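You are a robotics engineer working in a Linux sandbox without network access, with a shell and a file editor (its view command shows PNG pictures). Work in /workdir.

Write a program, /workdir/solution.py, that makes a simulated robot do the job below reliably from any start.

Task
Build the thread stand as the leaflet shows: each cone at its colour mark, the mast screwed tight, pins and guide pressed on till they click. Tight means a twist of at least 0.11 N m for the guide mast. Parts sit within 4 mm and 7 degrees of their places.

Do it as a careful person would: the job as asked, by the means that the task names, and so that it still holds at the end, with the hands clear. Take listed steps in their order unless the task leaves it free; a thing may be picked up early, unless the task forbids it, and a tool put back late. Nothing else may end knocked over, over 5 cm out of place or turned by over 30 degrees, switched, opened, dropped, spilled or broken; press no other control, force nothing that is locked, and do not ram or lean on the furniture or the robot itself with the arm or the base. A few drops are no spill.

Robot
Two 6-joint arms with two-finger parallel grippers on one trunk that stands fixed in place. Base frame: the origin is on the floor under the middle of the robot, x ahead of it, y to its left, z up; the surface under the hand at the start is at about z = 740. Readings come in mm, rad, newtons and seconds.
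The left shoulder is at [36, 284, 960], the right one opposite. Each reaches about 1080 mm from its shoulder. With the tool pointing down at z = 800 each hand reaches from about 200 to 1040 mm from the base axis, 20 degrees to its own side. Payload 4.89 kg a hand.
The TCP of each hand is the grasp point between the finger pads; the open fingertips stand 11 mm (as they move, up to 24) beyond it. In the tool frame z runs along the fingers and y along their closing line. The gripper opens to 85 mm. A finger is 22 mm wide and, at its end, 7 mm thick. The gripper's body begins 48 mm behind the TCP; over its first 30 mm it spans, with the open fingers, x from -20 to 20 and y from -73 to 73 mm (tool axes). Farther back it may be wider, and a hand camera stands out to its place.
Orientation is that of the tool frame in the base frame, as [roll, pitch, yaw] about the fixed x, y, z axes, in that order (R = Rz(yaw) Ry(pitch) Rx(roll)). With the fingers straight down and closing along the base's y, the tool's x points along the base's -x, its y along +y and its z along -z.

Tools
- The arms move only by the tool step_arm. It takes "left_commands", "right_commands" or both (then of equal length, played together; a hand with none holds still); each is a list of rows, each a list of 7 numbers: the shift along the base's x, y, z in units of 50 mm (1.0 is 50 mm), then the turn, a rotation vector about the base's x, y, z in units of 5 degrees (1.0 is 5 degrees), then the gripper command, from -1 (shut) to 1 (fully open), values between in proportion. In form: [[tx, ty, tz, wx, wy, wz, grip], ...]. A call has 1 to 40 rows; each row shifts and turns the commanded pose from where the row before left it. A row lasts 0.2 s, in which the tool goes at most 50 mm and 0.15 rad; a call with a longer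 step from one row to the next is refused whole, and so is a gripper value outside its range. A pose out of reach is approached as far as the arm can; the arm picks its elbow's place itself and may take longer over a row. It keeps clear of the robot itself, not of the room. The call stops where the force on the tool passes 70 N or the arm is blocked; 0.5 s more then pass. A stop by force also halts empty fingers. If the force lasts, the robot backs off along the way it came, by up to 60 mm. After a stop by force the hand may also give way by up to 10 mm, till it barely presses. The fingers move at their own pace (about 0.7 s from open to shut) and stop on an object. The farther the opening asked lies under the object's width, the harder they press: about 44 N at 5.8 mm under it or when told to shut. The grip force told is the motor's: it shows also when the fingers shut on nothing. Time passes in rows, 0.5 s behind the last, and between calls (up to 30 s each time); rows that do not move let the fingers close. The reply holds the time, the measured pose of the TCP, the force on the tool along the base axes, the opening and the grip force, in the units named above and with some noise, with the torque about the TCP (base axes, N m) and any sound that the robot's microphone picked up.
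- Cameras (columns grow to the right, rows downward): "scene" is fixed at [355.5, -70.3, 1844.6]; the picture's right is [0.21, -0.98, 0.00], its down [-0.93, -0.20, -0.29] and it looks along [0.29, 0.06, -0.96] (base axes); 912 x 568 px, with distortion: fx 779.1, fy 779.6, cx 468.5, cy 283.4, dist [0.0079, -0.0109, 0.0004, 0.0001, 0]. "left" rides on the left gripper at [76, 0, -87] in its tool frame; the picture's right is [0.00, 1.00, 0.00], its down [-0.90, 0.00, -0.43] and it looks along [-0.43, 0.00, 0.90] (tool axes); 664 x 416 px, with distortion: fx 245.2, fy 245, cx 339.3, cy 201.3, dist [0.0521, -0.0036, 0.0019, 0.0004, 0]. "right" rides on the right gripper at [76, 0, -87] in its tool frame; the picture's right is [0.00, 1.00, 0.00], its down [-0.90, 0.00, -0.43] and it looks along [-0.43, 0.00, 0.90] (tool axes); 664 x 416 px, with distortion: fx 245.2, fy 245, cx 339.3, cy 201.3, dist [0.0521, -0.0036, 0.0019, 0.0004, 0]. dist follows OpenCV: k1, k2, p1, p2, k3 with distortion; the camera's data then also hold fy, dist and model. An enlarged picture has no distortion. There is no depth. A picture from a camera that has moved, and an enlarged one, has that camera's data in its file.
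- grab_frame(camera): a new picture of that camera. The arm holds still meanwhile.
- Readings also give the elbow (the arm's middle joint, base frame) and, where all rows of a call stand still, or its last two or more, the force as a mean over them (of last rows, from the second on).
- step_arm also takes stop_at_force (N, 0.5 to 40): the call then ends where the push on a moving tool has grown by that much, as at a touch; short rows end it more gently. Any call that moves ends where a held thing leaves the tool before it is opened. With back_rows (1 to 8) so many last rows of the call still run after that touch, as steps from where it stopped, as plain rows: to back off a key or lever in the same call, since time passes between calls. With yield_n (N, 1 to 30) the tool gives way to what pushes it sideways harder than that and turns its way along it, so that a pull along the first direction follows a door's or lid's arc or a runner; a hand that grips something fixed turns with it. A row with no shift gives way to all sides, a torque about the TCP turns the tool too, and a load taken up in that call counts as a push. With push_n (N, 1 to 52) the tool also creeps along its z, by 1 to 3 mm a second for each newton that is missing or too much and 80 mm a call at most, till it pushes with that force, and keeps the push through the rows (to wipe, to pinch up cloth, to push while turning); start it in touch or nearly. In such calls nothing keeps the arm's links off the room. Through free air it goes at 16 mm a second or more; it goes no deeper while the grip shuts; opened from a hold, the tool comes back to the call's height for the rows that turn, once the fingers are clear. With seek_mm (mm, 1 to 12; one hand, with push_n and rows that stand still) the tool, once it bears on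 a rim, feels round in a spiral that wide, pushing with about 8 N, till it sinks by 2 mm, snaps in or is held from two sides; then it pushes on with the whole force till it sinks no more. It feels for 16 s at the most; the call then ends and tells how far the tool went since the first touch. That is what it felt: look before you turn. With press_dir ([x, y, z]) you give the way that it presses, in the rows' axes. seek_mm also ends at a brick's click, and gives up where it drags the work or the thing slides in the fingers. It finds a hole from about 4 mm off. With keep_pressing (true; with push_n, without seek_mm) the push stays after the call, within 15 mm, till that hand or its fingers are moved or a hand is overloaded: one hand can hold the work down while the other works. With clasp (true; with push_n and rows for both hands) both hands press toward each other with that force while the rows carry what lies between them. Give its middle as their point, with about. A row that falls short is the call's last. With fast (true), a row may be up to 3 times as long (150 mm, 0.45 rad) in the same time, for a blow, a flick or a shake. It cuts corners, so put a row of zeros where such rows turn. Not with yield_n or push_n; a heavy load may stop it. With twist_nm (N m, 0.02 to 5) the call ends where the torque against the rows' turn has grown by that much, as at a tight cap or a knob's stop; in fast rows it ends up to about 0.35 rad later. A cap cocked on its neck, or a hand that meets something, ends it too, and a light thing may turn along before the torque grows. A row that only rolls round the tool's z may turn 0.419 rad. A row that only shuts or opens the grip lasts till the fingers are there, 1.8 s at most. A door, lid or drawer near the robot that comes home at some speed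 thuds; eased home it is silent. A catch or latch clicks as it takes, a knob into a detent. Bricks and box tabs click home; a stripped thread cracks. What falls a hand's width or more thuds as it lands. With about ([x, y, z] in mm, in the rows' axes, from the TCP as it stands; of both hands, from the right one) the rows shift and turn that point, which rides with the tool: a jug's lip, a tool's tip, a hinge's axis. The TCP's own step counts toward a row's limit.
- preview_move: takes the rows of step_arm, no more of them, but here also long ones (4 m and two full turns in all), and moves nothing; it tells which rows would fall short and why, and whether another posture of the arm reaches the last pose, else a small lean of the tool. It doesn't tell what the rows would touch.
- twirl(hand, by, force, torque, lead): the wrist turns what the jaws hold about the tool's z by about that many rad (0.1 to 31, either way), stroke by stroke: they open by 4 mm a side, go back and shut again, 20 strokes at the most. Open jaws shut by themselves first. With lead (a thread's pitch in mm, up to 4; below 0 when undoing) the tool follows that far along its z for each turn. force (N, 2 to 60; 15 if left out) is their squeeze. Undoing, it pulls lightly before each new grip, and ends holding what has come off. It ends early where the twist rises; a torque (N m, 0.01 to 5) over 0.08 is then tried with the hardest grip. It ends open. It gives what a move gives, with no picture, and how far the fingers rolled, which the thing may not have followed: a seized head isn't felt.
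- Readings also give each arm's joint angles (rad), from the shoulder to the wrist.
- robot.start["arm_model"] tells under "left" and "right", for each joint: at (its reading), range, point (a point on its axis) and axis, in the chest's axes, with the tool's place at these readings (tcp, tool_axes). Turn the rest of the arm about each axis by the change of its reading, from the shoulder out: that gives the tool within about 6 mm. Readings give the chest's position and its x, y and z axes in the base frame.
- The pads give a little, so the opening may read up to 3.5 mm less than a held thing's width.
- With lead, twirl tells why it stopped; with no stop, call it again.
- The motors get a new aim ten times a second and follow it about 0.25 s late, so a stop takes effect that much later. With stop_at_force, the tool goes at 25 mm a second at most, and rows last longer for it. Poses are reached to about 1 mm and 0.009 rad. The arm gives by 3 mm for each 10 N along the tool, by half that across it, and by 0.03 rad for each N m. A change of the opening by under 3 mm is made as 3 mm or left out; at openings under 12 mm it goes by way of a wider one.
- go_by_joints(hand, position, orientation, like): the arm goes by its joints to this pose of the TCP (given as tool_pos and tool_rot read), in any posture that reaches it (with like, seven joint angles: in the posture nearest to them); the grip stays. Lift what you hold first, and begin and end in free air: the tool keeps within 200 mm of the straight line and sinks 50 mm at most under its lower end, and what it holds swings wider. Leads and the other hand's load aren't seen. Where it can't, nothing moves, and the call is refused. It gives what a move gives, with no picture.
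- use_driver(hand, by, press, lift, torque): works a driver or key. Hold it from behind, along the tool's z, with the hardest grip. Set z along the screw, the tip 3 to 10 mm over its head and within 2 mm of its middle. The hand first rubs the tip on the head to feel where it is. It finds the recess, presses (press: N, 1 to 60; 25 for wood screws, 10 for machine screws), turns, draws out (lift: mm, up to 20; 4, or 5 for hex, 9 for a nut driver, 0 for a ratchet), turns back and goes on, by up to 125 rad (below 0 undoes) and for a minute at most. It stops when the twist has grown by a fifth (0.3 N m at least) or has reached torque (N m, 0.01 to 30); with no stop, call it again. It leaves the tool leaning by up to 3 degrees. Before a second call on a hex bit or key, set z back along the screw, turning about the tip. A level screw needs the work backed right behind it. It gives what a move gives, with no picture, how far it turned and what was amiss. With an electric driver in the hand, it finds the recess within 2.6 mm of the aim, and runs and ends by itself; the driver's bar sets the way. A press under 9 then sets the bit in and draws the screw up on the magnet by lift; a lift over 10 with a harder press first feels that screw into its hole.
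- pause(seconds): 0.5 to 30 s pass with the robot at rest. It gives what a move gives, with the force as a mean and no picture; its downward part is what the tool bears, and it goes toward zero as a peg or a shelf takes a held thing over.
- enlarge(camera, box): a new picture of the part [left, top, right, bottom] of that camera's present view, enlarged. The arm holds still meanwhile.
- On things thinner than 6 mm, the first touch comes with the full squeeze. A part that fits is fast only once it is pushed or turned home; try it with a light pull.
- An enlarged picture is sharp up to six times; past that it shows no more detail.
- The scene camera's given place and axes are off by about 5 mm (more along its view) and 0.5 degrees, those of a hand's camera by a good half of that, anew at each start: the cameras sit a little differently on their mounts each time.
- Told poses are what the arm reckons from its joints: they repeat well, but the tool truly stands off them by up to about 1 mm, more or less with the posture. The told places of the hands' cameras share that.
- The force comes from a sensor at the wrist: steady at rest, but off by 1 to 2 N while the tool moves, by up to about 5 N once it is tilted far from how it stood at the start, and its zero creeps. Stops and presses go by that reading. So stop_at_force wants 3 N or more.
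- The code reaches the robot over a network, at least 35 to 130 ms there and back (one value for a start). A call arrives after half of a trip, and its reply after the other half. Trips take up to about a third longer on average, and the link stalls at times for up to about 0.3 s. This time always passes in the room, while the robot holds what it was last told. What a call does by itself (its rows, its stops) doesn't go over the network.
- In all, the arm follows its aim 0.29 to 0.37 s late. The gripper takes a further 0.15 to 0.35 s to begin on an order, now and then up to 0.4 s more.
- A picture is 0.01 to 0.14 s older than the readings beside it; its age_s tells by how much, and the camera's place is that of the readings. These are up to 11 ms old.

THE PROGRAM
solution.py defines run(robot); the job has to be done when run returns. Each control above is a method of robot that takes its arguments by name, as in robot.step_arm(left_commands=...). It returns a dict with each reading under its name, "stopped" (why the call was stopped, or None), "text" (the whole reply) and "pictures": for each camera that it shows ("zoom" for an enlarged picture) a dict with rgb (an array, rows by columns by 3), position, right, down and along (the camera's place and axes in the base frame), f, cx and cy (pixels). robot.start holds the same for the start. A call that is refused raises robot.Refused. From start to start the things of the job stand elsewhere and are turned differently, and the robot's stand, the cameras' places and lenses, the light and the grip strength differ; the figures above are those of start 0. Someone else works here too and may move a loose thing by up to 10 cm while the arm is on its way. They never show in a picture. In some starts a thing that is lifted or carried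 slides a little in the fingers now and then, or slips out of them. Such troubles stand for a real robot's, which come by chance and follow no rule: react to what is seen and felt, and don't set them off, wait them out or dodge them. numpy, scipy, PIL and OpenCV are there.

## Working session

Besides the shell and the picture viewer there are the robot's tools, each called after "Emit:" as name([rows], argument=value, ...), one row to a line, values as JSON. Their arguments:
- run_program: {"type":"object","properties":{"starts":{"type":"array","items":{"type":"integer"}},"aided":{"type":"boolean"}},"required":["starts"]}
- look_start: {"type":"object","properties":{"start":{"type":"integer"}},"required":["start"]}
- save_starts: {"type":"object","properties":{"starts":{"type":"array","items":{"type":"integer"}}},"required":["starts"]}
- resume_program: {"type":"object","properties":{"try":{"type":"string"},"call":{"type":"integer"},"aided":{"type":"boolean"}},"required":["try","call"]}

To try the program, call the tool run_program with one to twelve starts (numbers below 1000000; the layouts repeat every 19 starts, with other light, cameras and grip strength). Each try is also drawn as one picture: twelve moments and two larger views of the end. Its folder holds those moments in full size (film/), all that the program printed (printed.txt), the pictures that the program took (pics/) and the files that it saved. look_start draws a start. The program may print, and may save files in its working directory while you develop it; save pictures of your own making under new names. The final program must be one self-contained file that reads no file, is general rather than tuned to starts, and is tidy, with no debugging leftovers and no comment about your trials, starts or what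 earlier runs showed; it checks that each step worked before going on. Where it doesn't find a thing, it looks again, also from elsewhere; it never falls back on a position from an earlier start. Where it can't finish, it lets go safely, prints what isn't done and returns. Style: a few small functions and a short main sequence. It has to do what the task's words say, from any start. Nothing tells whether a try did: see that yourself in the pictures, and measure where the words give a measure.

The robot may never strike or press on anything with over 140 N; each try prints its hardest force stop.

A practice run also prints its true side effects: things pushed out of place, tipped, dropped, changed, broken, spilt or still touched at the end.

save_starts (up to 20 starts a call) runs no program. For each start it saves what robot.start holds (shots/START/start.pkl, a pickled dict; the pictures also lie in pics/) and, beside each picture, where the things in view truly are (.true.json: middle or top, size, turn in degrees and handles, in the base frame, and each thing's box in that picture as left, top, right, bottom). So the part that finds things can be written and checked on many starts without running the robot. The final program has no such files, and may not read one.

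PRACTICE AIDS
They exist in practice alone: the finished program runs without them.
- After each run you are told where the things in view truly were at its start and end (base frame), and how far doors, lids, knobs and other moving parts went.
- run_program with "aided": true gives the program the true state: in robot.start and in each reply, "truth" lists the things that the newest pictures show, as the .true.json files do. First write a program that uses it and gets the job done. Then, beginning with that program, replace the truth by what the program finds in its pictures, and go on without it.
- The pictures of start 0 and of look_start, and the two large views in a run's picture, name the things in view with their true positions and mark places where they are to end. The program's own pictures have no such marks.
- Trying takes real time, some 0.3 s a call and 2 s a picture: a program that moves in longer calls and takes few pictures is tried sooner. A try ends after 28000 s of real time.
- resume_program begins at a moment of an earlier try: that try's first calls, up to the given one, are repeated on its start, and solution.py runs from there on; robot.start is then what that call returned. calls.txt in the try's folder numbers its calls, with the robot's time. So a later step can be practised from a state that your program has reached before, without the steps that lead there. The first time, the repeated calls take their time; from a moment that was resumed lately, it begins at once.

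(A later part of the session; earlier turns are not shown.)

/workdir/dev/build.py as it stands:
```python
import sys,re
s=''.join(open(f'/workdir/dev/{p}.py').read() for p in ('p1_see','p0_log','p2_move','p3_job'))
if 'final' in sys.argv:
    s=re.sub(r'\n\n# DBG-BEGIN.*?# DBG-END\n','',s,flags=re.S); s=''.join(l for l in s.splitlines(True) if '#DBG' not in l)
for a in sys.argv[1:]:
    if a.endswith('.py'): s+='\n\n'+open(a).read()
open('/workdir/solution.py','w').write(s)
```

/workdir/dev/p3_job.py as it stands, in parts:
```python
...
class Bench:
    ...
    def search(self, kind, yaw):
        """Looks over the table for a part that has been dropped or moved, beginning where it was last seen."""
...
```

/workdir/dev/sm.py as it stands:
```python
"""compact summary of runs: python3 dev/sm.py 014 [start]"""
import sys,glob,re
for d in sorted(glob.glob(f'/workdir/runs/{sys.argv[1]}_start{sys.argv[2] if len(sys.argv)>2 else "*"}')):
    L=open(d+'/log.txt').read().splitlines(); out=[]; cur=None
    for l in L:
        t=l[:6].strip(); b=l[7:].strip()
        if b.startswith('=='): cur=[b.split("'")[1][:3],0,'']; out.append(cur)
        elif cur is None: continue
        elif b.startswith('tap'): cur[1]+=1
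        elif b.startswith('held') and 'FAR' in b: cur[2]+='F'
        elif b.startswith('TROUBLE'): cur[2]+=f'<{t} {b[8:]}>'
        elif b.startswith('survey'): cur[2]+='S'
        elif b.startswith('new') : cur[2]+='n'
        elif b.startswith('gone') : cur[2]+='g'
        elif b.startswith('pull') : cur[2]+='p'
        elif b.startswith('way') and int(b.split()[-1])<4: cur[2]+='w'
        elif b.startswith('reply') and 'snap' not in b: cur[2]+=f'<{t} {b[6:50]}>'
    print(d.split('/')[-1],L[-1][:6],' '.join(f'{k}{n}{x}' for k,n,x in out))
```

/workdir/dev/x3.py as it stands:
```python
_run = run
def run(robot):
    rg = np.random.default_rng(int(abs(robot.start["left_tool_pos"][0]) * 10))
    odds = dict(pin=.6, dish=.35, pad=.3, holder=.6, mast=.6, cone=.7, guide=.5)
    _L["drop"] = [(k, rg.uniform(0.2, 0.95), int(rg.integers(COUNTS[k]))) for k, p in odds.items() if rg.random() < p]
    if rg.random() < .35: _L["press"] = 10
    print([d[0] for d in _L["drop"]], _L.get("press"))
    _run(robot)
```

View /workdir/runs/026_start243/film.png

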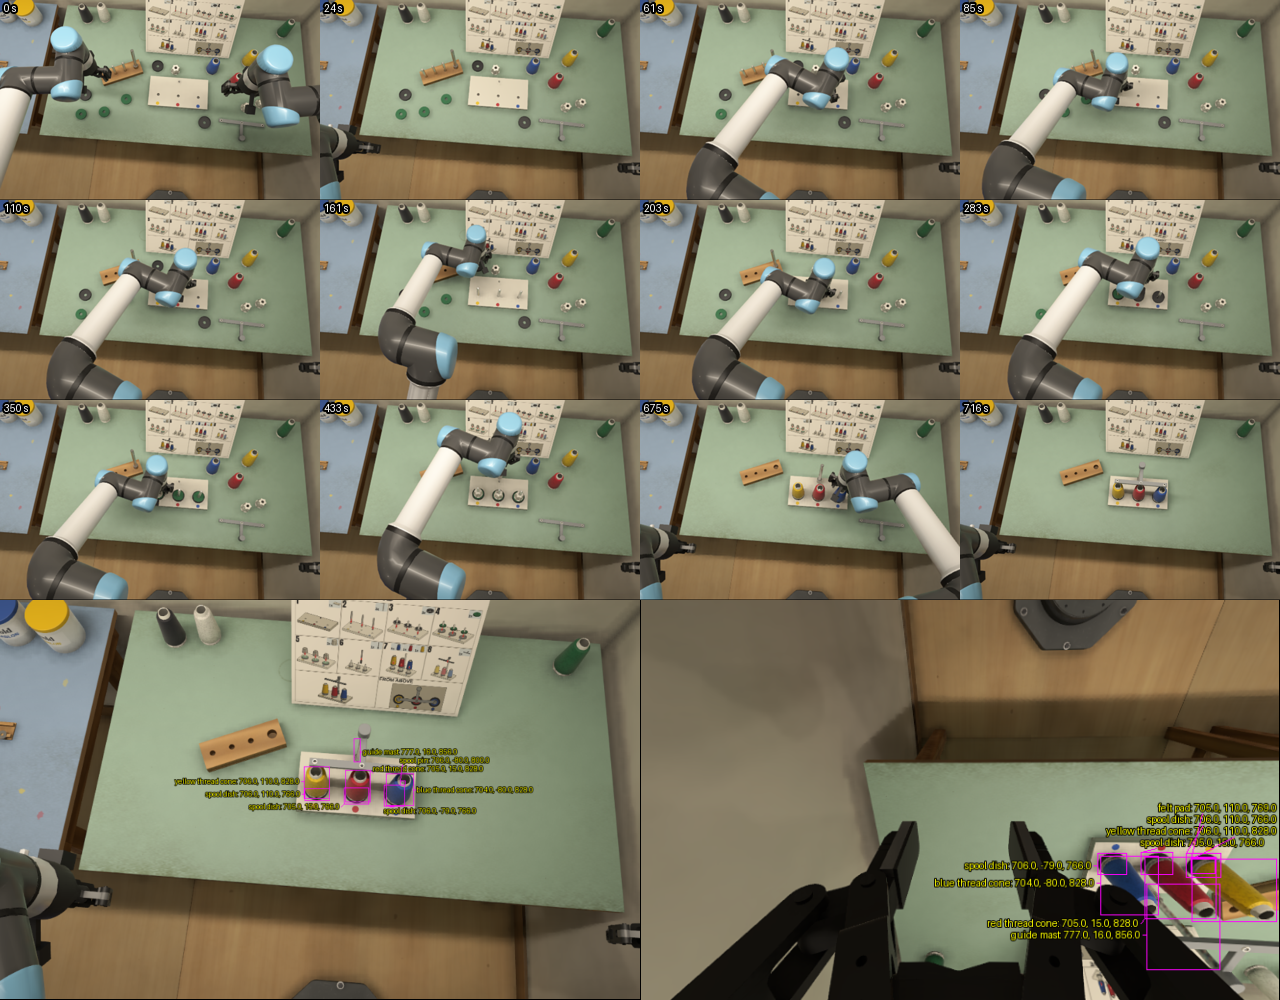

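```bash
cd /workdir; for s in 240 241 242 243; do echo "-- $s"; grep -A40 "== ('guide'" runs/026_start$s/log.txt | grep -v "aimed\|ease\|reply\|postures" | cut -c8-190; done; python3 dev/sm.py 019 | grep -o "gui.*" | cut -c1-60 | tr '\n' ' '
```

```text
-- 240
== ('guide', 1)
grasp guide right [751.5 -262.3 768.0  -8.3  32.0  0.0] 31
seen [758.2 -258.7 740.0] [0.4 4.5 0.0] -0.1 0.7
low [-0.1 -0.1 0.0 0.4 0.2 -0.0] [-0.0 -0.3 0.0] 0.56
socket [0.2 0.3 0.0] 0.48
held [-1.0 -1.0 -0.1][-0.0 0.6 0.1] 0.67 | [-1.0 -1.4 -0.0][0.1 0.5 -0.2] 0.65 | 
tap (0, 0) [0.0 0.6 -0.9] [-0.9 1.3 1.7]
tap (0, 0) [-0.2 0.6 -0.9] [-0.7 1.3 1.6]
socket [-0.5 -0.0 0.0] 0.47
held [-0.4 -0.2 0.2][0.1 0.4 -0.2] 0.66 | [0.0 0.1 0.0][0.1 0.2 0.0] 0.67 | 
tap (0, 0) [-0.8 -0.5 -2.1] [-2.6 -0.1 0.6]
tap (0, 0) [-1.1 -0.5 -5.3] [-2.1 0.5 -0.7]
press [868.7 66.4 961.1] snap [-5.5 -2.4 29.5]
CONFIRM guide [-0.9 0.2 -0.7] [0.0 0.0 0.0] 0.7 1
END cpu 42
-- 241
== ('guide', 1)
grasp guide right [625.2 -539.6 768.0  -1.5  0.0  0.0] 40
seen [620.6 -542.5 740.0] [-4.6 -2.9 0.0] -0.5 0.88
low [0.0 0.0 -0.4 0.2 -0.2 0.0] [-0.3 0.1 0.0] 0.85
socket [0.3 -0.4 0.0] 0.79
held [-0.4 0.4 -0.3][0.1 0.6 0.3] 0.80 | [-0.4 0.4 0.0][0.1 0.3 0.3] 0.80 | 
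tap (0, 0) [-0.5 -0.5 -2.0] [-0.9 -1.0 0.2]
tap (0, 0) [-0.7 -0.5 -2.3] [-0.7 -0.4 0.1]
tap (0, 0) [-0.5 -0.5 -2.0] [-0.5 -0.7 -0.5]
socket [0.4 0.3 0.0] 0.78
held [0.5 0.5 -0.7][0.1 0.3 0.0] 0.79 | [0.6 0.4 -0.0][0.1 -0.3 0.0] 0.79 | 
tap (0, 0) [0.3 -0.0 -2.0] [-1.6 -0.1 0.3]
tap (0, 0) [0.1 -0.1 -2.2] [-1.4 -0.2 0.1]
tap (0, 0) [0.0 -0.1 -2.3] [-1.4 0.1 0.0]
tap (1, 0) [0.3 -0.0 -1.2] [-0.8 -0.2 0.1]
tap (1, 0) [0.3 -0.0 -1.2] [-1.0 0.0 0.3]
tap (-1, 0) [-1.2 0.2 -5.1] [-0.2 -1.9 -0.1]
press [772.7 -140.1 960.3] snap [-5.4 -3.2 31.2]
CONFIRM guide [-0.7 -0.1 -0.1] [0.0 0.0 -0.3] 0.87 1
END cpu 44
-- 242
== ('guide', 1)
grasp guide right [636.5 -382.5 768.0  7.5  0.0  0.0] 39
seen [632.0 -381.3 740.0] [-4.5 1.2 0.0] -0.1 0.85
low [0.0 0.2 -0.1 -0.4 -0.1 -0.2] [0.4 -0.2 0.0] 0.83
socket [1.2 -0.7 0.0] 0.67
held [-0.3 0.6 -0.5][0.1 0.4 0.3] 0.79 | [-0.2 0.6 -0.0][0.1 -0.0 0.3] 0.79 | 
tap (0, 0) [-0.3 0.1 -5.7] [-0.8 -1.1 -0.8]
press [778.6 -87.0 959.5] snap [-6.3 -1.2 28.8]
CONFIRM guide [0.0 -0.5 -0.4] [0.0 0.0 0.2] 0.83 1
END cpu 41
-- 243
== ('guide', 1)
grasp guide right [530.2 -286.3 768.0 -163.0  0.0  0.0] 31
seen [528.6 -281.1 740.0] [-1.6 5.2 0.0] 0.3 0.86
low [0.2 0.9 0.0 0.4 -0.4 0.1] [-0.1 0.3 0.0] 0.81
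socket [0.6 1.2 0.0] 0.73
held [2.3 1.1 -1.3][0.2 0.5 0.6] 0.78 | [2.4 0.9 0.0][-0.1 -0.6 0.6] 0.76 | 
tap (0, 0) [-0.2 0.1 -5.4] [0.0 -0.1 -0.3]
press [773.2 19.1 961.6] snap [-4.1 -2.5 31.8]
CONFIRM guide [-0.4 1.1 -0.3] [0.0 0.0 0.0] 0.81 1
END cpu 40
gui0<700.7 right thud stopped in row 5 (right hand): th><700 gui3 gui1 gui1 gui1 gui1 gui3 gui1 gui1 gui1 
```

```bash
cd /workdir
for i in 1 2 3; do cp dev/p${i}_*.py /tmp/p${i}_026.py; done; ls /tmp/p?_026.py
```

```text
/tmp/p1_026.py
/tmp/p2_026.py
/tmp/p3_026.py
```

Emit:
run_program(starts=[244,245,246,247,248,249,250,251,252,253,254,255])

```text
start 244: the program ran to its end; ended at 763 s after 379 calls; force stops 0; side effects: none; picture: runs/027_start244/film.png
truly, at the start (base frame, mm): spool dish middle [513.0, -48.0, 745.0], turned -136.0 degrees; felt pad middle [578.0, 394.0, 744.0], turned 167.0 degrees; cone holder middle [581.0, -520.0, 760.0], turned 96.0 degrees; yellow thread cone middle [878.0, -370.0, 795.0], turned 121.0 degrees; spool dish middle [787.0, 397.0, 745.0], turned 65.0 degrees; felt pad middle [542.0, 66.0, 744.0], turned 24.0 degrees; cone holder middle [736.0, -311.0, 760.0], turned 151.0 degrees; red thread cone middle [746.0, -591.0, 795.0], turned 79.0 degrees; spool dish middle [597.0, 248.0, 745.0], turned 90.0 degrees; felt pad middle [506.0, 149.0, 744.0], turned 161.0 degrees; cone holder middle [757.0, -463.0, 760.0], turned -177.0 degrees; blue thread cone middle [639.0, -333.0, 795.0], turned 111.0 degrees; spool pin middle [802.0, 275.0, 798.0], turned -112.0 degrees; spool pin middle [784.0, 231.0, 798.0], turned -112.0 degrees; spool pin middle [766.0, 186.0, 798.0], turned -112.0 degrees; guide mast middle [747.0, 136.0, 841.0], turned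 -112.0 degrees
truly, at the end (base frame, mm): spool dish middle [655.0, 9.0, 766.0], turned -148.0 degrees; felt pad middle [654.0, -180.0, 769.0], turned 162.0 degrees; yellow thread cone middle [655.0, 10.0, 828.0], turned 121.0 degrees; spool dish middle [654.0, -180.0, 766.0], turned 63.0 degrees; felt pad middle [655.0, 10.0, 769.0], turned 34.0 degrees; cone holder middle [655.0, 10.0, 793.0], turned -179.0 degrees; red thread cone middle [654.0, -85.0, 828.0], turned 139.0 degrees; spool dish middle [655.0, -84.0, 766.0], turned 79.0 degrees; felt pad middle [655.0, -85.0, 769.0], turned 152.0 degrees; cone holder middle [655.0, -85.0, 793.0], turned -177.0 degrees; blue thread cone middle [654.0, -179.0, 828.0], turned 81.0 degrees; spool pin middle [655.0, 10.0, 799.0], turned -21.0 degrees; spool pin middle [655.0, -85.0, 800.0], turned -21.0 degrees; spool pin middle [654.0, -180.0, 800.0], turned -36.0 degrees; guide mast middle [727.0, -85.0, 856.0], turned -108.0 degrees; thread guide middle [693.0, -85.0, 946.0], turned -91.0 degrees

start 245: the program ran to its end; ended at 746 s after 400 calls; force stops 0; side effects: none; picture: runs/027_start245/film.png
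truly, at the start (base frame, mm): spool dish middle [677.0, 358.0, 745.0], turned 37.0 degrees; felt pad middle [638.0, 232.0, 744.0], turned 172.0 degrees; cone holder middle [1004.0, -391.0, 760.0], turned 89.0 degrees; yellow thread cone middle [909.0, -325.0, 795.0], turned 128.0 degrees; spool dish middle [743.0, 456.0, 745.0], turned 156.0 degrees; felt pad middle [577.0, -40.0, 744.0], turned 0.0 degrees; cone holder middle [715.0, -226.0, 760.0], turned -4.0 degrees; red thread cone middle [781.0, -302.0, 795.0], turned -76.0 degrees; spool dish middle [638.0, 494.0, 745.0], turned -95.0 degrees; felt pad middle [583.0, 346.0, 744.0], turned -173.0 degrees; cone holder middle [875.0, -194.0, 760.0], turned 71.0 degrees; blue thread cone middle [858.0, -38.0, 795.0], turned 158.0 degrees; spool pin middle [835.0, 403.0, 798.0], turned -79.0 degrees; spool pin middle [844.0, 355.0, 798.0], turned -79.0 degrees; spool pin middle [853.0, 308.0, 798.0], turned -79.0 degrees; guide mast middle [863.0, 255.0, 841.0], turned -79.0 degrees
truly, at the end (base frame, mm): spool dish middle [706.0, 109.0, 766.0], turned 24.0 degrees; felt pad middle [705.0, 15.0, 769.0], turned 177.0 degrees; yellow thread cone middle [705.0, 110.0, 828.0], turned 130.0 degrees; spool dish middle [704.0, 15.0, 766.0], turned 140.0 degrees; felt pad middle [705.0, 110.0, 769.0], turned 23.0 degrees; cone holder middle [705.0, 110.0, 793.0], turned -3.0 degrees; red thread cone middle [705.0, 16.0, 828.0], turned -31.0 degrees; spool dish middle [705.0, -79.0, 766.0], turned -110.0 degrees; felt pad middle [706.0, -79.0, 769.0], turned -180.0 degrees; cone holder middle [704.0, 15.0, 793.0], turned 28.0 degrees; blue thread cone middle [704.0, -80.0, 828.0], turned 98.0 degrees; spool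 pin middle [705.0, 15.0, 800.0], turned -19.0 degrees; guide mast middle [777.0, 15.0, 856.0], turned -79.0 degrees; thread guide middle [743.0, 15.0, 946.0], turned -90.0 degrees

start 246: the program ran to its end; ended at 883 s after 538 calls; force stops 0; side effects: none; picture: runs/027_start246/film.png
truly, at the start (base frame, mm): spool dish middle [559.0, 88.0, 745.0], turned -83.0 degrees; felt pad middle [575.0, -47.0, 744.0], turned 111.0 degrees; cone holder middle [563.0, -176.0, 760.0], turned -132.0 degrees; yellow thread cone middle [719.0, -335.0, 795.0], turned -84.0 degrees; spool dish middle [531.0, 179.0, 745.0], turned 13.0 degrees; felt pad middle [769.0, 403.0, 744.0], turned 152.0 degrees; cone holder middle [690.0, -441.0, 760.0], turned -148.0 degrees; red thread cone middle [712.0, -552.0, 795.0], turned 103.0 degrees; spool dish middle [617.0, 271.0, 745.0], turned 33.0 degrees; felt pad middle [688.0, 127.0, 744.0], turned 41.0 degrees; cone holder middle [958.0, -525.0, 760.0], turned 97.0 degrees; blue thread cone middle [907.0, -378.0, 795.0], turned -79.0 degrees; spool pin middle [833.0, 294.0, 798.0], turned -109.0 degrees; spool pin middle [818.0, 249.0, 798.0], turned -109.0 degrees; spool pin middle [802.0, 203.0, 798.0], turned -109.0 degrees; guide mast middle [785.0, 152.0, 841.0], turned -109.0 degrees
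truly, at the end (base frame, mm): spool dish middle [705.0, 11.0, 766.0], turned -96.0 degrees; felt pad middle [705.0, 10.0, 769.0], turned 104.0 degrees; cone holder middle [706.0, 10.0, 793.0], turned -132.0 degrees; yellow thread cone middle [706.0, 10.0, 828.0], turned -83.0 degrees; spool dish middle [705.0, -84.0, 766.0], turned 14.0 degrees; felt pad middle [705.0, -180.0, 769.0], turned 174.0 degrees; cone holder middle [705.0, -85.0, 793.0], turned -150.0 degrees; red thread cone middle [705.0, -85.0, 828.0], turned 61.0 degrees; spool dish middle [705.0, -180.0, 766.0], turned 58.0 degrees; felt pad middle [705.0, -84.0, 769.0], turned 38.0 degrees; cone holder middle [704.0, -180.0, 793.0], turned 97.0 degrees; blue thread cone middle [704.0, -180.0, 828.0], turned -95.0 degrees; spool pin middle [705.0, 10.0, 799.0], turned -18.0 degrees; spool pin middle [705.0, -85.0, 800.0], turned -18.0 degrees; guide mast middle [777.0, -85.0, 856.0], turned -104.0 degrees; thread guide middle [743.0, -84.0, 946.0], turned -91.0 degrees
 448.4 TROUBLE the mast is not in the jaws
 454.7 TROUBLE the mast is not at its place
 505.8 TROUBLE the mast is not in the jaws
 512.8 TROUBLE the mast is not at its place
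 766.5 TROUBLE the cone is not in the jaws

start 247: the program ran to its end; ended at 760 s after 429 calls; force stops 0; side effects: none; picture: runs/027_start247/film.png
truly, at the start (base frame, mm): spool dish middle [577.0, 143.0, 745.0], turned -148.0 degrees; felt pad middle [806.0, -91.0, 744.0], turned 76.0 degrees; cone holder middle [634.0, -332.0, 760.0], turned -92.0 degrees; yellow thread cone middle [730.0, -286.0, 795.0], turned -30.0 degrees; spool dish middle [519.0, 32.0, 745.0], turned -31.0 degrees; felt pad middle [560.0, 271.0, 744.0], turned -52.0 degrees; cone holder middle [776.0, -545.0, 760.0], turned -90.0 degrees; red thread cone middle [744.0, -380.0, 795.0], turned -16.0 degrees; spool dish middle [856.0, 284.0, 745.0], turned -34.0 degrees; felt pad middle [729.0, 307.0, 744.0], turned -164.0 degrees; cone holder middle [881.0, -425.0, 760.0], turned 4.0 degrees; blue thread cone middle [822.0, -240.0, 795.0], turned 87.0 degrees; spool pin middle [810.0, 182.0, 798.0], turned -89.0 degrees; spool pin middle [811.0, 134.0, 798.0], turned -89.0 degrees; spool pin middle [812.0, 86.0, 798.0], turned -89.0 degrees; guide mast middle [813.0, 32.0, 841.0], turned -89.0 degrees
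truly, at the end (base frame, mm): spool dish middle [655.0, -85.0, 766.0], turned -161.0 degrees; felt pad middle [655.0, 10.0, 769.0], turned 68.0 degrees; cone holder middle [654.0, 11.0, 793.0], turned -67.0 degrees; yellow thread cone middle [655.0, 11.0, 828.0], turned 0.0 degrees; spool dish middle [656.0, 10.0, 766.0], turned -47.0 degrees; felt pad middle [655.0, -85.0, 769.0], turned -60.0 degrees; red thread cone middle [655.0, -84.0, 828.0], turned 29.0 degrees; spool dish middle [655.0, -180.0, 766.0], turned -49.0 degrees; felt pad middle [655.0, -179.0, 769.0], turned -160.0 degrees; cone holder middle [654.0, -85.0, 793.0], turned -51.0 degrees; blue thread cone middle [655.0, -180.0, 828.0], turned 27.0 degrees; spool pin middle [655.0, 10.0, 800.0], turned -30.0 degrees; spool pin middle [655.0, -85.0, 800.0], turned -29.0 degrees; spool pin middle [655.0, -180.0, 800.0], turned 1.0 degrees; guide mast middle [727.0, -85.0, 856.0], turned -89.0 degrees; thread guide middle [693.0, -85.0, 946.0], turned -90.0 degrees
 247.5 TROUBLE the pad is not in the jaws
 386.1 TROUBLE the holder is not in the jaws
 396.4 TROUBLE the holder is not at its place

start 248: the program ran to its end; ended at 736 s after 380 calls; force stops 0; side effects: none; picture: runs/027_start248/film.png
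truly, at the start (base frame, mm): spool dish middle [705.0, 187.0, 745.0], turned 102.0 degrees; felt pad middle [575.0, 86.0, 744.0], turned 24.0 degrees; cone holder middle [617.0, -61.0, 760.0], turned -12.0 degrees; yellow thread cone middle [901.0, -340.0, 795.0], turned 127.0 degrees; spool dish middle [934.0, 27.0, 745.0], turned 8.0 degrees; felt pad middle [612.0, 269.0, 744.0], turned 126.0 degrees; cone holder middle [916.0, -69.0, 760.0], turned 64.0 degrees; red thread cone middle [993.0, -486.0, 795.0], turned -176.0 degrees; spool dish middle [753.0, 442.0, 745.0], turned 62.0 degrees; felt pad middle [616.0, 378.0, 744.0], turned -9.0 degrees; cone holder middle [774.0, -383.0, 760.0], turned 176.0 degrees; blue thread cone middle [645.0, -228.0, 795.0], turned -103.0 degrees; spool pin middle [804.0, 310.0, 798.0], turned -59.0 degrees; spool pin middle [829.0, 268.0, 798.0], turned -59.0 degrees; spool pin middle [853.0, 227.0, 798.0], turned -59.0 degrees; guide mast middle [881.0, 181.0, 841.0], turned -59.0 degrees
truly, at the end (base frame, mm): spool dish middle [755.0, -34.0, 766.0], turned 88.0 degrees; felt pad middle [754.0, 60.0, 769.0], turned -7.0 degrees; cone holder middle [754.0, 60.0, 793.0], turned -42.0 degrees; yellow thread cone middle [754.0, 60.0, 828.0], turned 127.0 degrees; spool dish middle [754.0, 60.0, 766.0], turned 49.0 degrees; felt pad middle [755.0, -35.0, 769.0], turned 125.0 degrees; cone holder middle [754.0, -35.0, 793.0], turned 66.0 degrees; red thread cone middle [755.0, -36.0, 828.0], turned -132.0 degrees; spool dish middle [755.0, -129.0, 766.0], turned 93.0 degrees; felt pad middle [755.0, -130.0, 769.0], turned 12.0 degrees; blue thread cone middle [755.0, -130.0, 828.0], turned -133.0 degrees; spool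 pin middle [755.0, 60.0, 800.0], turned -14.0 degrees; spool pin middle [755.0, -35.0, 800.0], turned -30.0 degrees; spool pin middle [755.0, -130.0, 800.0], turned 1.0 degrees; guide mast middle [827.0, -35.0, 856.0], turned -58.0 degrees; thread guide middle [793.0, -35.0, 946.0], turned -90.0 degrees

start 249: the program ran to its end; ended at 738 s after 400 calls; force stops 0; side effects: none; picture: runs/027_start249/film.png
truly, at the start (base frame, mm): spool dish middle [542.0, -207.0, 745.0], turned 1.0 degrees; felt pad middle [584.0, 354.0, 744.0], turned 131.0 degrees; cone holder middle [499.0, -93.0, 760.0], turned -135.0 degrees; yellow thread cone middle [914.0, -478.0, 795.0], turned -121.0 degrees; spool dish middle [577.0, 145.0, 745.0], turned 96.0 degrees; felt pad middle [673.0, 128.0, 744.0], turned 124.0 degrees; cone holder middle [794.0, -616.0, 760.0], turned -108.0 degrees; red thread cone middle [664.0, -615.0, 795.0], turned -73.0 degrees; spool dish middle [512.0, 252.0, 745.0], turned 40.0 degrees; felt pad middle [523.0, -2.0, 744.0], turned -44.0 degrees; cone holder middle [769.0, -399.0, 760.0], turned -180.0 degrees; blue thread cone middle [663.0, -380.0, 795.0], turned 28.0 degrees; spool pin middle [815.0, 249.0, 798.0], turned -105.0 degrees; spool pin middle [803.0, 202.0, 798.0], turned -105.0 degrees; spool pin middle [791.0, 156.0, 798.0], turned -105.0 degrees; guide mast middle [778.0, 103.0, 841.0], turned -105.0 degrees
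truly, at the end (base frame, mm): spool dish middle [656.0, -40.0, 766.0], turned -14.0 degrees; felt pad middle [655.0, -230.0, 769.0], turned 120.0 degrees; cone holder middle [655.0, -40.0, 793.0], turned -135.0 degrees; yellow thread cone middle [655.0, -40.0, 828.0], turned -121.0 degrees; spool dish middle [655.0, -135.0, 766.0], turned 95.0 degrees; felt pad middle [655.0, -134.0, 769.0], turned 126.0 degrees; red thread cone middle [656.0, -133.0, 828.0], turned -118.0 degrees; spool dish middle [656.0, -230.0, 766.0], turned 56.0 degrees; felt pad middle [656.0, -40.0, 769.0], turned -65.0 degrees; cone holder middle [655.0, -134.0, 793.0], turned 176.0 degrees; blue thread cone middle [656.0, -231.0, 828.0], turned 14.0 degrees; spool pin middle [655.0, -40.0, 800.0], turned -30.0 degrees; spool pin middle [655.0, -134.0, 799.0], turned -149.0 degrees; spool pin middle [656.0, -230.0, 800.0], turned 1.0 degrees; guide mast middle [727.0, -134.0, 856.0], turned -104.0 degrees; thread guide middle [694.0, -135.0, 946.0], turned -89.0 degrees
 369.7 TROUBLE the holder is not between the jaws

start 250: the program ran to its end; ended at 713 s after 387 calls; force stops 0; side effects: none; picture: runs/027_start250/film.png
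truly, at the start (base frame, mm): spool dish middle [804.0, 70.0, 745.0], turned -84.0 degrees; felt pad middle [503.0, 28.0, 744.0], turned 100.0 degrees; cone holder middle [652.0, -434.0, 760.0], turned -105.0 degrees; yellow thread cone middle [829.0, -159.0, 795.0], turned -104.0 degrees; spool dish middle [749.0, 543.0, 745.0], turned -80.0 degrees; felt pad middle [585.0, 436.0, 744.0], turned -177.0 degrees; cone holder middle [829.0, -65.0, 760.0], turned -125.0 degrees; red thread cone middle [832.0, -245.0, 795.0], turned -15.0 degrees; spool dish middle [506.0, 262.0, 745.0], turned 113.0 degrees; felt pad middle [648.0, 302.0, 744.0], turned -93.0 degrees; cone holder middle [786.0, -394.0, 760.0], turned 176.0 degrees; blue thread cone middle [733.0, -169.0, 795.0], turned 179.0 degrees; spool pin middle [736.0, 406.0, 798.0], turned -91.0 degrees; spool pin middle [736.0, 358.0, 798.0], turned -91.0 degrees; spool pin middle [735.0, 310.0, 798.0], turned -91.0 degrees; guide mast middle [734.0, 256.0, 841.0], turned -91.0 degrees
truly, at the end (base frame, mm): spool dish middle [656.0, 161.0, 766.0], turned -98.0 degrees; felt pad middle [656.0, 160.0, 769.0], turned 112.0 degrees; cone holder middle [656.0, -30.0, 793.0], turned -25.0 degrees; yellow thread cone middle [656.0, 160.0, 828.0], turned -149.0 degrees; spool dish middle [655.0, -31.0, 766.0], turned -83.0 degrees; felt pad middle [656.0, -30.0, 769.0], turned -160.0 degrees; cone holder middle [654.0, 160.0, 793.0], turned -96.0 degrees; red thread cone middle [656.0, 65.0, 828.0], turned -60.0 degrees; spool dish middle [655.0, 64.0, 766.0], turned 117.0 degrees; felt pad middle [655.0, 65.0, 769.0], turned -91.0 degrees; cone holder middle [655.0, 65.0, 793.0], turned -124.0 degrees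; blue thread cone middle [654.0, -30.0, 828.0], turned 164.0 degrees; spool pin middle [655.0, 160.0, 800.0], turned -15.0 degrees; spool pin middle [655.0, 65.0, 799.0], turned -151.0 degrees; spool pin middle [655.0, -30.0, 800.0], turned -1.0 degrees; guide mast middle [727.0, 65.0, 856.0], turned -91.0 degrees

start 251: the program ran to its end; ended at 703 s after 384 calls; force stops 0; side effects: none; picture: runs/027_start251/film.png
truly, at the start (base frame, mm): spool dish middle [719.0, 384.0, 745.0], turned -94.0 degrees; felt pad middle [879.0, 51.0, 744.0], turned 83.0 degrees; cone holder middle [604.0, -108.0, 760.0], turned 148.0 degrees; yellow thread cone middle [751.0, -405.0, 795.0], turned 174.0 degrees; spool dish middle [652.0, 252.0, 745.0], turned -83.0 degrees; felt pad middle [607.0, 410.0, 744.0], turned 158.0 degrees; cone holder middle [531.0, -195.0, 760.0], turned 36.0 degrees; red thread cone middle [788.0, -496.0, 795.0], turned 134.0 degrees; spool dish middle [557.0, 55.0, 745.0], turned -85.0 degrees; felt pad middle [588.0, 164.0, 744.0], turned 128.0 degrees; cone holder middle [947.0, -519.0, 760.0], turned -95.0 degrees; blue thread cone middle [842.0, -376.0, 795.0], turned 173.0 degrees; spool pin middle [796.0, 249.0, 798.0], turned -90.0 degrees; spool pin middle [796.0, 201.0, 798.0], turned -90.0 degrees; spool pin middle [796.0, 153.0, 798.0], turned -90.0 degrees; guide mast middle [796.0, 99.0, 841.0], turned -90.0 degrees
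truly, at the end (base frame, mm): spool dish middle [705.0, -180.0, 766.0], turned -62.0 degrees; felt pad middle [705.0, 11.0, 769.0], turned 60.0 degrees; cone holder middle [705.0, 10.0, 793.0], turned 150.0 degrees; yellow thread cone middle [706.0, 10.0, 828.0], turned 173.0 degrees; spool dish middle [705.0, -85.0, 766.0], turned -85.0 degrees; felt pad middle [705.0, -180.0, 769.0], turned 163.0 degrees; cone holder middle [704.0, -85.0, 793.0], turned 35.0 degrees; red thread cone middle [706.0, -84.0, 828.0], turned 179.0 degrees; spool dish middle [705.0, 10.0, 766.0], turned -99.0 degrees; felt pad middle [704.0, -85.0, 769.0], turned 119.0 degrees; blue thread cone middle [704.0, -180.0, 828.0], turned 112.0 degrees; spool pin middle [705.0, 10.0, 799.0], turned -15.0 degrees; spool pin middle [705.0, -85.0, 799.0], turned -30.0 degrees; spool pin middle [704.0, -180.0, 800.0], turned 0.0 degrees; guide mast middle [777.0, -85.0, 856.0], turned -90.0 degrees; thread guide middle [743.0, -85.0, 946.0], turned -90.0 degrees

start 252: the program ran to its end; ended at 972 s after 535 calls; force stops 0; side effects: none; picture: runs/027_start252/film.png
truly, at the start (base frame, mm): spool dish middle [476.0, -100.0, 745.0], turned -35.0 degrees; felt pad middle [431.0, 37.0, 744.0], turned 164.0 degrees; cone holder middle [758.0, -219.0, 760.0], turned -32.0 degrees; yellow thread cone middle [696.0, -300.0, 795.0], turned -5.0 degrees; spool dish middle [454.0, 321.0, 745.0], turned 147.0 degrees; felt pad middle [458.0, 154.0, 744.0], turned 0.0 degrees; cone holder middle [698.0, -381.0, 760.0], turned 134.0 degrees; red thread cone middle [750.0, -501.0, 795.0], turned 30.0 degrees; spool dish middle [658.0, 498.0, 745.0], turned -13.0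 degrees; felt pad middle [549.0, 543.0, 744.0], turned -20.0 degrees; cone holder middle [882.0, -375.0, 760.0], turned -33.0 degrees; blue thread cone middle [871.0, -246.0, 795.0], turned 19.0 degrees; spool pin middle [751.0, 351.0, 798.0], turned -100.0 degrees; spool pin middle [743.0, 303.0, 798.0], turned -100.0 degrees; spool pin middle [734.0, 256.0, 798.0], turned -100.0 degrees; guide mast middle [725.0, 203.0, 841.0], turned -100.0 degrees
truly, at the end (base frame, mm): spool dish middle [605.0, 111.0, 766.0], turned -53.0 degrees; felt pad middle [605.0, 110.0, 769.0], turned 178.0 degrees; yellow thread cone middle [605.0, 111.0, 828.0], turned -6.0 degrees; spool dish middle [605.0, 15.0, 766.0], turned 131.0 degrees; felt pad middle [606.0, 16.0, 769.0], turned 2.0 degrees; cone holder middle [605.0, 15.0, 793.0], turned 178.0 degrees; red thread cone middle [606.0, 15.0, 828.0], turned 108.0 degrees; spool dish middle [606.0, -80.0, 766.0], turned -33.0 degrees; felt pad middle [606.0, -80.0, 769.0], turned -22.0 degrees; cone holder middle [604.0, -80.0, 793.0], turned -32.0 degrees; blue thread cone middle [605.0, -79.0, 828.0], turned -11.0 degrees; spool pin middle [605.0, 110.0, 800.0], turned -25.0 degrees; spool pin middle [605.0, 15.0, 800.0], turned -25.0 degrees; spool pin middle [605.0, -80.0, 800.0], turned 12.0 degrees; guide mast middle [677.0, 15.0, 856.0], turned -115.0 degrees; thread guide middle [643.0, 15.0, 946.0], turned -90.0 degrees
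 149.9 TROUBLE the pin is not in the jaws
 156.8 TROUBLE the pin is not at its place
 453.3 TROUBLE the pad is not in the jaws
 476.4 TROUBLE the pad is not in the jaws
 804.5 TROUBLE the cone is not in the jaws
 815.9 TROUBLE the cone is not at its place

start 253: the program ran to its end; ended at 717 s after 395 calls; force stops 0; side effects: none; picture: runs/027_start253/film.png
truly, at the start (base frame, mm): spool dish middle [526.0, 19.0, 745.0], turned 141.0 degrees; felt pad middle [585.0, 418.0, 744.0], turned 96.0 degrees; cone holder middle [627.0, -223.0, 760.0], turned 38.0 degrees; yellow thread cone middle [940.0, -302.0, 795.0], turned -92.0 degrees; spool dish middle [622.0, 242.0, 745.0], turned 98.0 degrees; felt pad middle [458.0, 362.0, 744.0], turned 99.0 degrees; cone holder middle [819.0, -107.0, 760.0], turned 81.0 degrees; red thread cone middle [805.0, -424.0, 795.0], turned 176.0 degrees; spool dish middle [526.0, 509.0, 745.0], turned -106.0 degrees; felt pad middle [798.0, 502.0, 744.0], turned -78.0 degrees; cone holder middle [807.0, -250.0, 760.0], turned 156.0 degrees; blue thread cone middle [713.0, -222.0, 795.0], turned 88.0 degrees; spool pin middle [770.0, 371.0, 798.0], turned -102.0 degrees; spool pin middle [760.0, 324.0, 798.0], turned -102.0 degrees; spool pin middle [750.0, 277.0, 798.0], turned -102.0 degrees; guide mast middle [739.0, 225.0, 841.0], turned -102.0 degrees
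truly, at the end (base frame, mm): spool dish middle [656.0, 110.0, 766.0], turned 125.0 degrees; felt pad middle [656.0, 110.0, 769.0], turned 120.0 degrees; cone holder middle [654.0, 14.0, 793.0], turned 38.0 degrees; yellow thread cone middle [655.0, 111.0, 828.0], turned -92.0 degrees; spool dish middle [655.0, 15.0, 766.0], turned 98.0 degrees; felt pad middle [654.0, 15.0, 769.0], turned 92.0 degrees; cone holder middle [654.0, 110.0, 793.0], turned 81.0 degrees; red thread cone middle [656.0, 16.0, 828.0], turned -140.0 degrees; spool dish middle [654.0, -80.0, 766.0], turned -119.0 degrees; felt pad middle [655.0, -80.0, 769.0], turned -71.0 degrees; cone holder middle [655.0, -79.0, 793.0], turned 142.0 degrees; blue thread cone middle [655.0, -80.0, 828.0], turned 28.0 degrees; spool pin middle [655.0, 110.0, 800.0], turned -28.0 degrees; spool pin middle [655.0, 15.0, 800.0], turned -27.0 degrees; guide mast middle [727.0, 15.0, 856.0], turned -102.0 degrees; thread guide middle [693.0, 15.0, 946.0], turned -90.0 degrees

start 254: the program ran to its end; ended at 699 s after 386 calls; force stops 0; side effects: none; picture: runs/027_start254/film.png
truly, at the start (base frame, mm): spool dish middle [640.0, 225.0, 745.0], turned 35.0 degrees; felt pad middle [758.0, 377.0, 744.0], turned 73.0 degrees; cone holder middle [495.0, -208.0, 760.0], turned 28.0 degrees; yellow thread cone middle [826.0, -348.0, 795.0], turned 2.0 degrees; spool dish middle [620.0, 133.0, 745.0], turned 73.0 degrees; felt pad middle [487.0, -29.0, 744.0], turned 96.0 degrees; cone holder middle [644.0, -402.0, 760.0], turned -26.0 degrees; red thread cone middle [903.0, -462.0, 795.0], turned -20.0 degrees; spool dish middle [505.0, 366.0, 745.0], turned 114.0 degrees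; felt pad middle [481.0, 84.0, 744.0], turned 69.0 degrees; cone holder middle [663.0, -274.0, 760.0], turned 109.0 degrees; blue thread cone middle [734.0, -369.0, 795.0], turned 7.0 degrees; spool pin middle [797.0, 294.0, 798.0], turned -81.0 degrees; spool pin middle [804.0, 247.0, 798.0], turned -81.0 degrees; spool pin middle [811.0, 199.0, 798.0], turned -81.0 degrees; guide mast middle [820.0, 146.0, 841.0], turned -81.0 degrees
truly, at the end (base frame, mm): spool dish middle [655.0, -86.0, 766.0], turned 33.0 degrees; felt pad middle [655.0, -180.0, 769.0], turned 110.0 degrees; cone holder middle [654.0, -85.0, 793.0], turned 27.0 degrees; yellow thread cone middle [654.0, 10.0, 828.0], turned 2.0 degrees; spool dish middle [654.0, 10.0, 766.0], turned 32.0 degrees; felt pad middle [655.0, 10.0, 769.0], turned 112.0 degrees; red thread cone middle [654.0, -86.0, 828.0], turned -65.0 degrees; spool dish middle [655.0, -180.0, 766.0], turned 99.0 degrees; felt pad middle [655.0, -85.0, 769.0], turned 64.0 degrees; cone holder middle [654.0, 9.0, 793.0], turned 49.0 degrees; blue thread cone middle [655.0, -179.0, 828.0], turned -8.0 degrees; spool pin middle [655.0, -85.0, 799.0], turned -21.0 degrees; guide mast middle [727.0, -85.0, 856.0], turned -81.0 degrees; thread guide middle [693.0, -85.0, 946.0], turned -90.0 degrees

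start 255: the program ran to its end; ended at 797 s after 434 calls; force stops 0; side effects: none; picture: runs/027_start255/film.png
truly, at the start (base frame, mm): spool dish middle [730.0, 297.0, 745.0], turned -46.0 degrees; felt pad middle [631.0, 286.0, 744.0], turned -82.0 degrees; cone holder middle [842.0, -134.0, 760.0], turned -7.0 degrees; yellow thread cone middle [788.0, -424.0, 795.0], turned 93.0 degrees; spool dish middle [865.0, -57.0, 745.0], turned 164.0 degrees; felt pad middle [638.0, 419.0, 744.0], turned 133.0 degrees; cone holder middle [714.0, -330.0, 760.0], turned -77.0 degrees; red thread cone middle [878.0, -476.0, 795.0], turned 91.0 degrees; spool dish middle [854.0, 396.0, 745.0], turned -59.0 degrees; felt pad middle [668.0, 107.0, 744.0], turned 86.0 degrees; cone holder middle [882.0, -209.0, 760.0], turned 98.0 degrees; blue thread cone middle [856.0, -292.0, 795.0], turned -102.0 degrees; spool pin middle [827.0, 256.0, 798.0], turned -88.0 degrees; spool pin middle [829.0, 208.0, 798.0], turned -88.0 degrees; spool pin middle [831.0, 160.0, 798.0], turned -88.0 degrees; guide mast middle [833.0, 106.0, 841.0], turned -88.0 degrees
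truly, at the end (base frame, mm): spool dish middle [705.0, -86.0, 766.0], turned -62.0 degrees; felt pad middle [705.0, -85.0, 769.0], turned -94.0 degrees; cone holder middle [706.0, 9.0, 793.0], turned -8.0 degrees; yellow thread cone middle [706.0, 9.0, 828.0], turned 93.0 degrees; spool dish middle [705.0, 10.0, 766.0], turned 122.0 degrees; felt pad middle [705.0, -180.0, 769.0], turned 159.0 degrees; cone holder middle [704.0, -180.0, 793.0], turned -76.0 degrees; red thread cone middle [704.0, -84.0, 828.0], turned 46.0 degrees; spool dish middle [704.0, -180.0, 766.0], turned -17.0 degrees; felt pad middle [706.0, 10.0, 769.0], turned 21.0 degrees; cone holder middle [704.0, -85.0, 793.0], turned 67.0 degrees; blue thread cone middle [704.0, -180.0, 828.0], turned -116.0 degrees; spool pin middle [705.0, 9.0, 800.0], turned -29.0 degrees; spool pin middle [705.0, -85.0, 800.0], turned -29.0 degrees; guide mast middle [777.0, -85.0, 856.0], turned -57.0 degrees; thread guide middle [743.0, -85.0, 946.0], turned -90.0 degrees
 266.5 TROUBLE the pad is not in the jaws
 341.4 TROUBLE the pad is not between the jaws
```

```bash
cd /workdir
python3 dev/sm.py 027 | cut -c1-330; for d in runs/02[67]_start*; do echo -n "${d##*start} snaps=$(grep -c 'press.*snap' $d/log.txt) tight=$(grep -c 'twist at the wrist' $d/log.txt) turn=$(grep twirl $d/log.txt | python3 -c "
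import sys,re
print(round(sum(float(re.search(r'(\S+) \[[^\]]*\]\s*$',l).group(1)) for l in sys.stdin),1))") $(grep 'CONFIRM guide' $d/log.txt | tail -1 | cut -c22-70); "; echo; done
```

```text
027_start244  762.7 pin1 pin1 pin1 dis1 dis1 dis1 pad1 pad1 pad1 hol1 hol1 hol1 mas1p con1 con1 con1 gui1
027_start245  745.9 pin1 pin1 pin1 dis1 dis1 dis1 pad1 pad1 pad2 hol1 hol1gn hol1 mas1p con1 con1 con1 gui3
027_start246  883.3 pin1 pin1 pin1 dis1 dis1 dis1 pad1 pad1F pad1<332.6 left thud None [701.7 -178.8 871.5  15.2  -1> hol1 hol1 hol1 mas1<448.4 left None stopped in row 6 (left hand): the ><448.4 the mast is not in the jaws><454.7 the mast is not at its place>n<505.8 left None stopped in row 7 (left hand): the ><505.8 the mast i
027_start247  759.9 pin1 pin1 pin1 dis1 dis1 dis1 pad1<245.0 left None stopped in row 3 (left hand): the ><246.6 left None stopped in row 3 (left hand): the ><247.5 the pad is not in the jaws> pad1 pad1 hol1 hol1<386.1 right thud stopped in row 11 (right hand): t><386.1 the holder is not in the jaws><396.4 the holder is not at i
027_start248  736.4 pin1 pin1 pin1 dis1 dis1 dis1 pad1<261.9 left thud None [751.5 59.5 873.0  0.2 -0.9  > pad1<291.7 left thud None [752.1 -36.1 872.5  0.1 -0.5 > pad1<309.1 left None stopped in row 3 (left hand): the > hol1 hol1 hol1 mas1p con1 con1 con1 gui1
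027_start249  738.2 pin1 pin1 pin2 dis1 dis1 dis1 pad1 pad2 pad1 hol1 hol1<369.7 the holder is not between the jaws>gn hol1 mas1p con1 con1 con1 gui2
027_start250  713.1 pin1 pin1 pin1 dis1 dis1 dis1 pad1<247.2 left None stopped in row 3 (left hand): the >F pad1<275.9 left None stopped in row 3 (left hand): the > pad1 hol1 hol1 hol1 mas1p con1 con1 con1 gui1
027_start251  702.9 pin1 pin1 pin1 dis1 dis1 dis1 pad1 pad1 pad1 hol1 hol1 hol1 mas1p con1 con1 con1 gui1
027_start252  971.7 pin1 pin2 pin1<149.9 left thud stopped in row 11 (left hand): the><149.9 the pin is not in the jaws><156.8 the pin is not at its place>n dis1 dis1 dis1 pad1 pad1<432.8 left thud None [598.8 17.0 874.1  0.1 -0.2  > pad1<451.1 left None stopped in row 3 (left hand): the ><452.3 left None stopped in row 3 (left 
027_start253  717.4 pin1 pin1 pin1 dis1 dis1 dis1 pad1 pad1 pad1<316.1 left thud None [653.3 -83.1 873.1 -0.1 -0.7 > hol1 hol1 hol1 mas1p con1 con1 con1 gui2gngn
027_start254  698.5 pin1 pin1 pin1 dis1F dis1 dis1 pad1F pad1 pad1 hol1 hol1 hol1 mas1p con1 con1 con1 gui1
027_start255  796.9 pin1 pin1 pin1 dis1 dis1 dis1 pad1<263.3 left None stopped in row 3 (left hand): the ><265.5 left None stopped in row 3 (left hand): the ><266.5 the pad is not in the jaws> pad1 pad1<341.4 the pad is not between the jaws>gn hol1 hol1 hol1 mas1p con1 con1 con1 gui4
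240 snaps=4 tight=2 turn=23.9 [-0.9 0.2 -0.7] [0.0 0.0 0.0] 0.7 1; 
241 snaps=4 tight=2 turn=23.4 [-0.7 -0.1 -0.1] [0.0 0.0 -0.3] 0.87 1; 
242 snaps=4 tight=2 turn=23.6 [0.0 -0.5 -0.4] [0.0 0.0 0.2] 0.83 1; 
243 snaps=4 tight=2 turn=24.0 [-0.4 1.1 -0.3] [0.0 0.0 0.0] 0.81 1; 
244 snaps=4 tight=2 turn=23.4 [-0.2 0.7 -0.6] [0.0 0.0 -0.2] 0.82 1; 
245 snaps=4 tight=2 turn=23.7 [-0.4 0.7 -0.7] [0.0 0.0 0.0] 0.84 1; 
246 snaps=4 tight=2 turn=23.6 [-0.4 1.0 -0.5] [0.0 0.0 -0.3] 0.81 1; 
247 snaps=4 tight=2 turn=23.5 [-0.6 0.6 -0.3] [0.0 0.0 0.2] 0.79 1; 
248 snaps=4 tight=2 turn=24.1 [-0.5 0.0 -0.5] [0.0 0.0 0.1] 0.85 1; 
249 snaps=4 tight=2 turn=23.5 [-0.1 0.2 -0.6] [0.0 0.0 -0.0] 0.84 1; 
250 snaps=4 tight=2 turn=23.9 [-0.7 0.1 -0.6] [0.0 0.0 -0.2] 0.8 1; 
251 snaps=4 tight=2 turn=23.5 [-0.1 0.3 -0.6] [0.0 0.0 0.2] 0.84 1; 
252 snaps=4 tight=2 turn=23.2 [-0.5 0.1 -0.9] [0.0 0.0 -0.1] 0.83 1; 
253 snaps=4 tight=2 turn=23.7 [-1.2 -0.2 -0.5] [0.0 0.0 0.0] 0.79 1; 
254 snaps=3 tight=2 turn=23.7 [0.1 -0.2 -1.0] [0.0 0.0 -0.2] 0.86 1; 
255 snaps=4 tight=2 turn=24.1 [-0.6 0.4 -0.7] [0.0 0.0 0.2] 0.8 1; 
```

```bash
cd /workdir; grep -n "press\|top \|==\|pull\|CONFIRM pin\|CONFIRM guide\|snap" runs/027_start254/log.txt | grep -v "dish\|pad\|holder\|cone" | cut -c1-190; echo; grep -A30 "== ('guide'" runs/027_start253/log.txt | grep -v "aimed\|ease\|postures" | cut -c1-160
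```

```text
5:  55.1 == ('pin', 0)
13:  81.0   reply left snap None [657.0  8.6 817.3  0.1  0.7  0.1] [-1.0 1.2 22.4] 12.0 28.7
14:  81.0 press [657.0  8.6 817.3] snap [-1.0 1.2 22.4]
17:  85.9 CONFIRM pin [0.5 0.3 0.4] [0.2 0.6 0.0] 0.69 1
18:  85.9 == ('pin', 1)
26: 109.4   reply left snap None [656.9 -85.9 816.3  0.0  0.2 -0.1] [-0.8 1.3 20.7] 12.0 28.8
27: 109.4 press [656.9 -85.9 816.3] snap [-0.8 1.3 20.7]
31: 115.3 CONFIRM pin [0.9 0.5 0.2] [0.4 0.0 0.0] 0.62 1
32: 115.3 == ('pin', 2)
40: 140.6   reply left snap None [652.5 -182.0 822.4  0.2  25.7  0.6] [1.6 3.6 25.3] 12.0 28.9
41: 140.6 press [652.5 -182.0 822.4] snap [1.6 3.6 25.3]
45: 146.1 CONFIRM pin [0.8 0.2 -0.4] [0.3 0.3 0.0] 0.72 1
142: 395.5 == ('mast', 1)
152: 423.0 pull True 0.0 -0.20000000000000018
190: 649.5 == ('guide', 1)
199: 675.5 press [729.0 -83.8 954.7] None [-1.1 -0.7 23.8]
200: 676.5   reply right snap None [728.7 -83.7 953.9  0.5  0.3  0.0] [-1.2 -0.6 6.3] 26.0 28.9
204: 680.9 CONFIRM guide [-0.3 -0.2 -0.6] [0.0 0.0 -0.2] 0.86 1
205: 686.2 top [-0.9 -0.2 -0.0] 0.19999999999999998
206: 688.4 press [727.0 -84.3 983.5] None [-5.2 -2.8 49.0]
210: 691.8 top [0.7 -0.5 -0.1] True
211: 694.8 CONFIRM guide [0.1 -0.2 -1.0] [0.0 0.0 -0.2] 0.86 1

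 673.1 == ('guide', 1)
 673.1 grasp guide right [546.0 -238.5 768.0  -9.2  0.0  0.0] 40
 676.7 gone guide [546.0 -238.5 740.0]
 676.7 new guide [546.5 -272.5 740.0] 0.9
 676.7 grasp guide right [546.5 -272.5 768.0  -9.0  0.0  0.0] 40
 677.9 gone guide [546.5 -272.5 740.0]
 679.9 stray guide [552.6 -320.1 753.0] 0.92 -> False [553.5 -319.1 753.0] -9 0.8 [226.6]
 679.9 stray guide [675.5 -161.5 753.0] 0.57 -> False [669.2 -154.2 753.0] -80 0.08 [43.6]
 679.9 new guide [553.5 -319.1 740.0] 0.8
 679.9 grasp guide right [553.5 -319.1 768.0  -9.0  0.0  0.0] 39
 685.8 seen [552.5 -319.2 740.0] [-1.0 -0.2 0.0] -0.0 0.79
 690.0 low [-0.0 0.4 0.2 -0.2 -0.0 0.1] [-0.0 -0.2 0.0] 0.74
 700.8 socket [0.1 -0.3 0.0] 0.58
 700.8 held [0.4 0.6 -0.6][0.1 0.4 0.5] 0.74 | [0.5 0.5 -0.0][0.1 -0.0 0.4] 0.73 | 
 705.5 tap (0, 0) [0.1 0.0 -2.1] [-0.1 -1.0 0.9]
 706.8 tap (0, 0) [-0.0 -0.1 -5.0] [0.2 -0.6 0.4]
 709.1   reply right snap None [724.6 10.7 955.9 -0.6  0.1 -0.0] [-5.2 -3.6 24.4] 25.9 39.1
 709.1 press [724.6 10.7 955.9] snap [-5.2 -3.6 24.4]
 713.9 CONFIRM guide [-1.2 -0.2 -0.5] [0.0 0.0 0.0] 0.79 1
 717.4 END cpu 57
```

```bash
cd /workdir/dev; python3 build.py x3.py; cat x4.py
```

```text
_run = run
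def run(robot):
    seed = int(abs(robot.start["left_tool_pos"][0]) * 10)
    rg = np.random.default_rng(seed)
    kinds, drops = [(["pin", "mast"], ["pin", "mast"]), (["pin", "dish", "pad"], ["dish", "pad"]), (["pin", "holder", "cone"], ["holder", "cone"]),
                    (["pin", "mast", "guide"], ["pin", "mast", "guide"]), (["pin", "holder", "cone"], ["cone"])][seed % 5]
    STEPS[:] = [s for s in STEPS if s[0] in kinds]
    if "holder" in kinds: PARTS["holder"].seat = 0; PARTS["cone"].seat = 0.5
    _L["drop"] = [(k, rg.uniform(0.1, 0.98), i) for k in drops for i in range(COUNTS[k]) if rg.random() < .8]
    print([d[0] for d in _L["drop"]])
    _run(robot)
```

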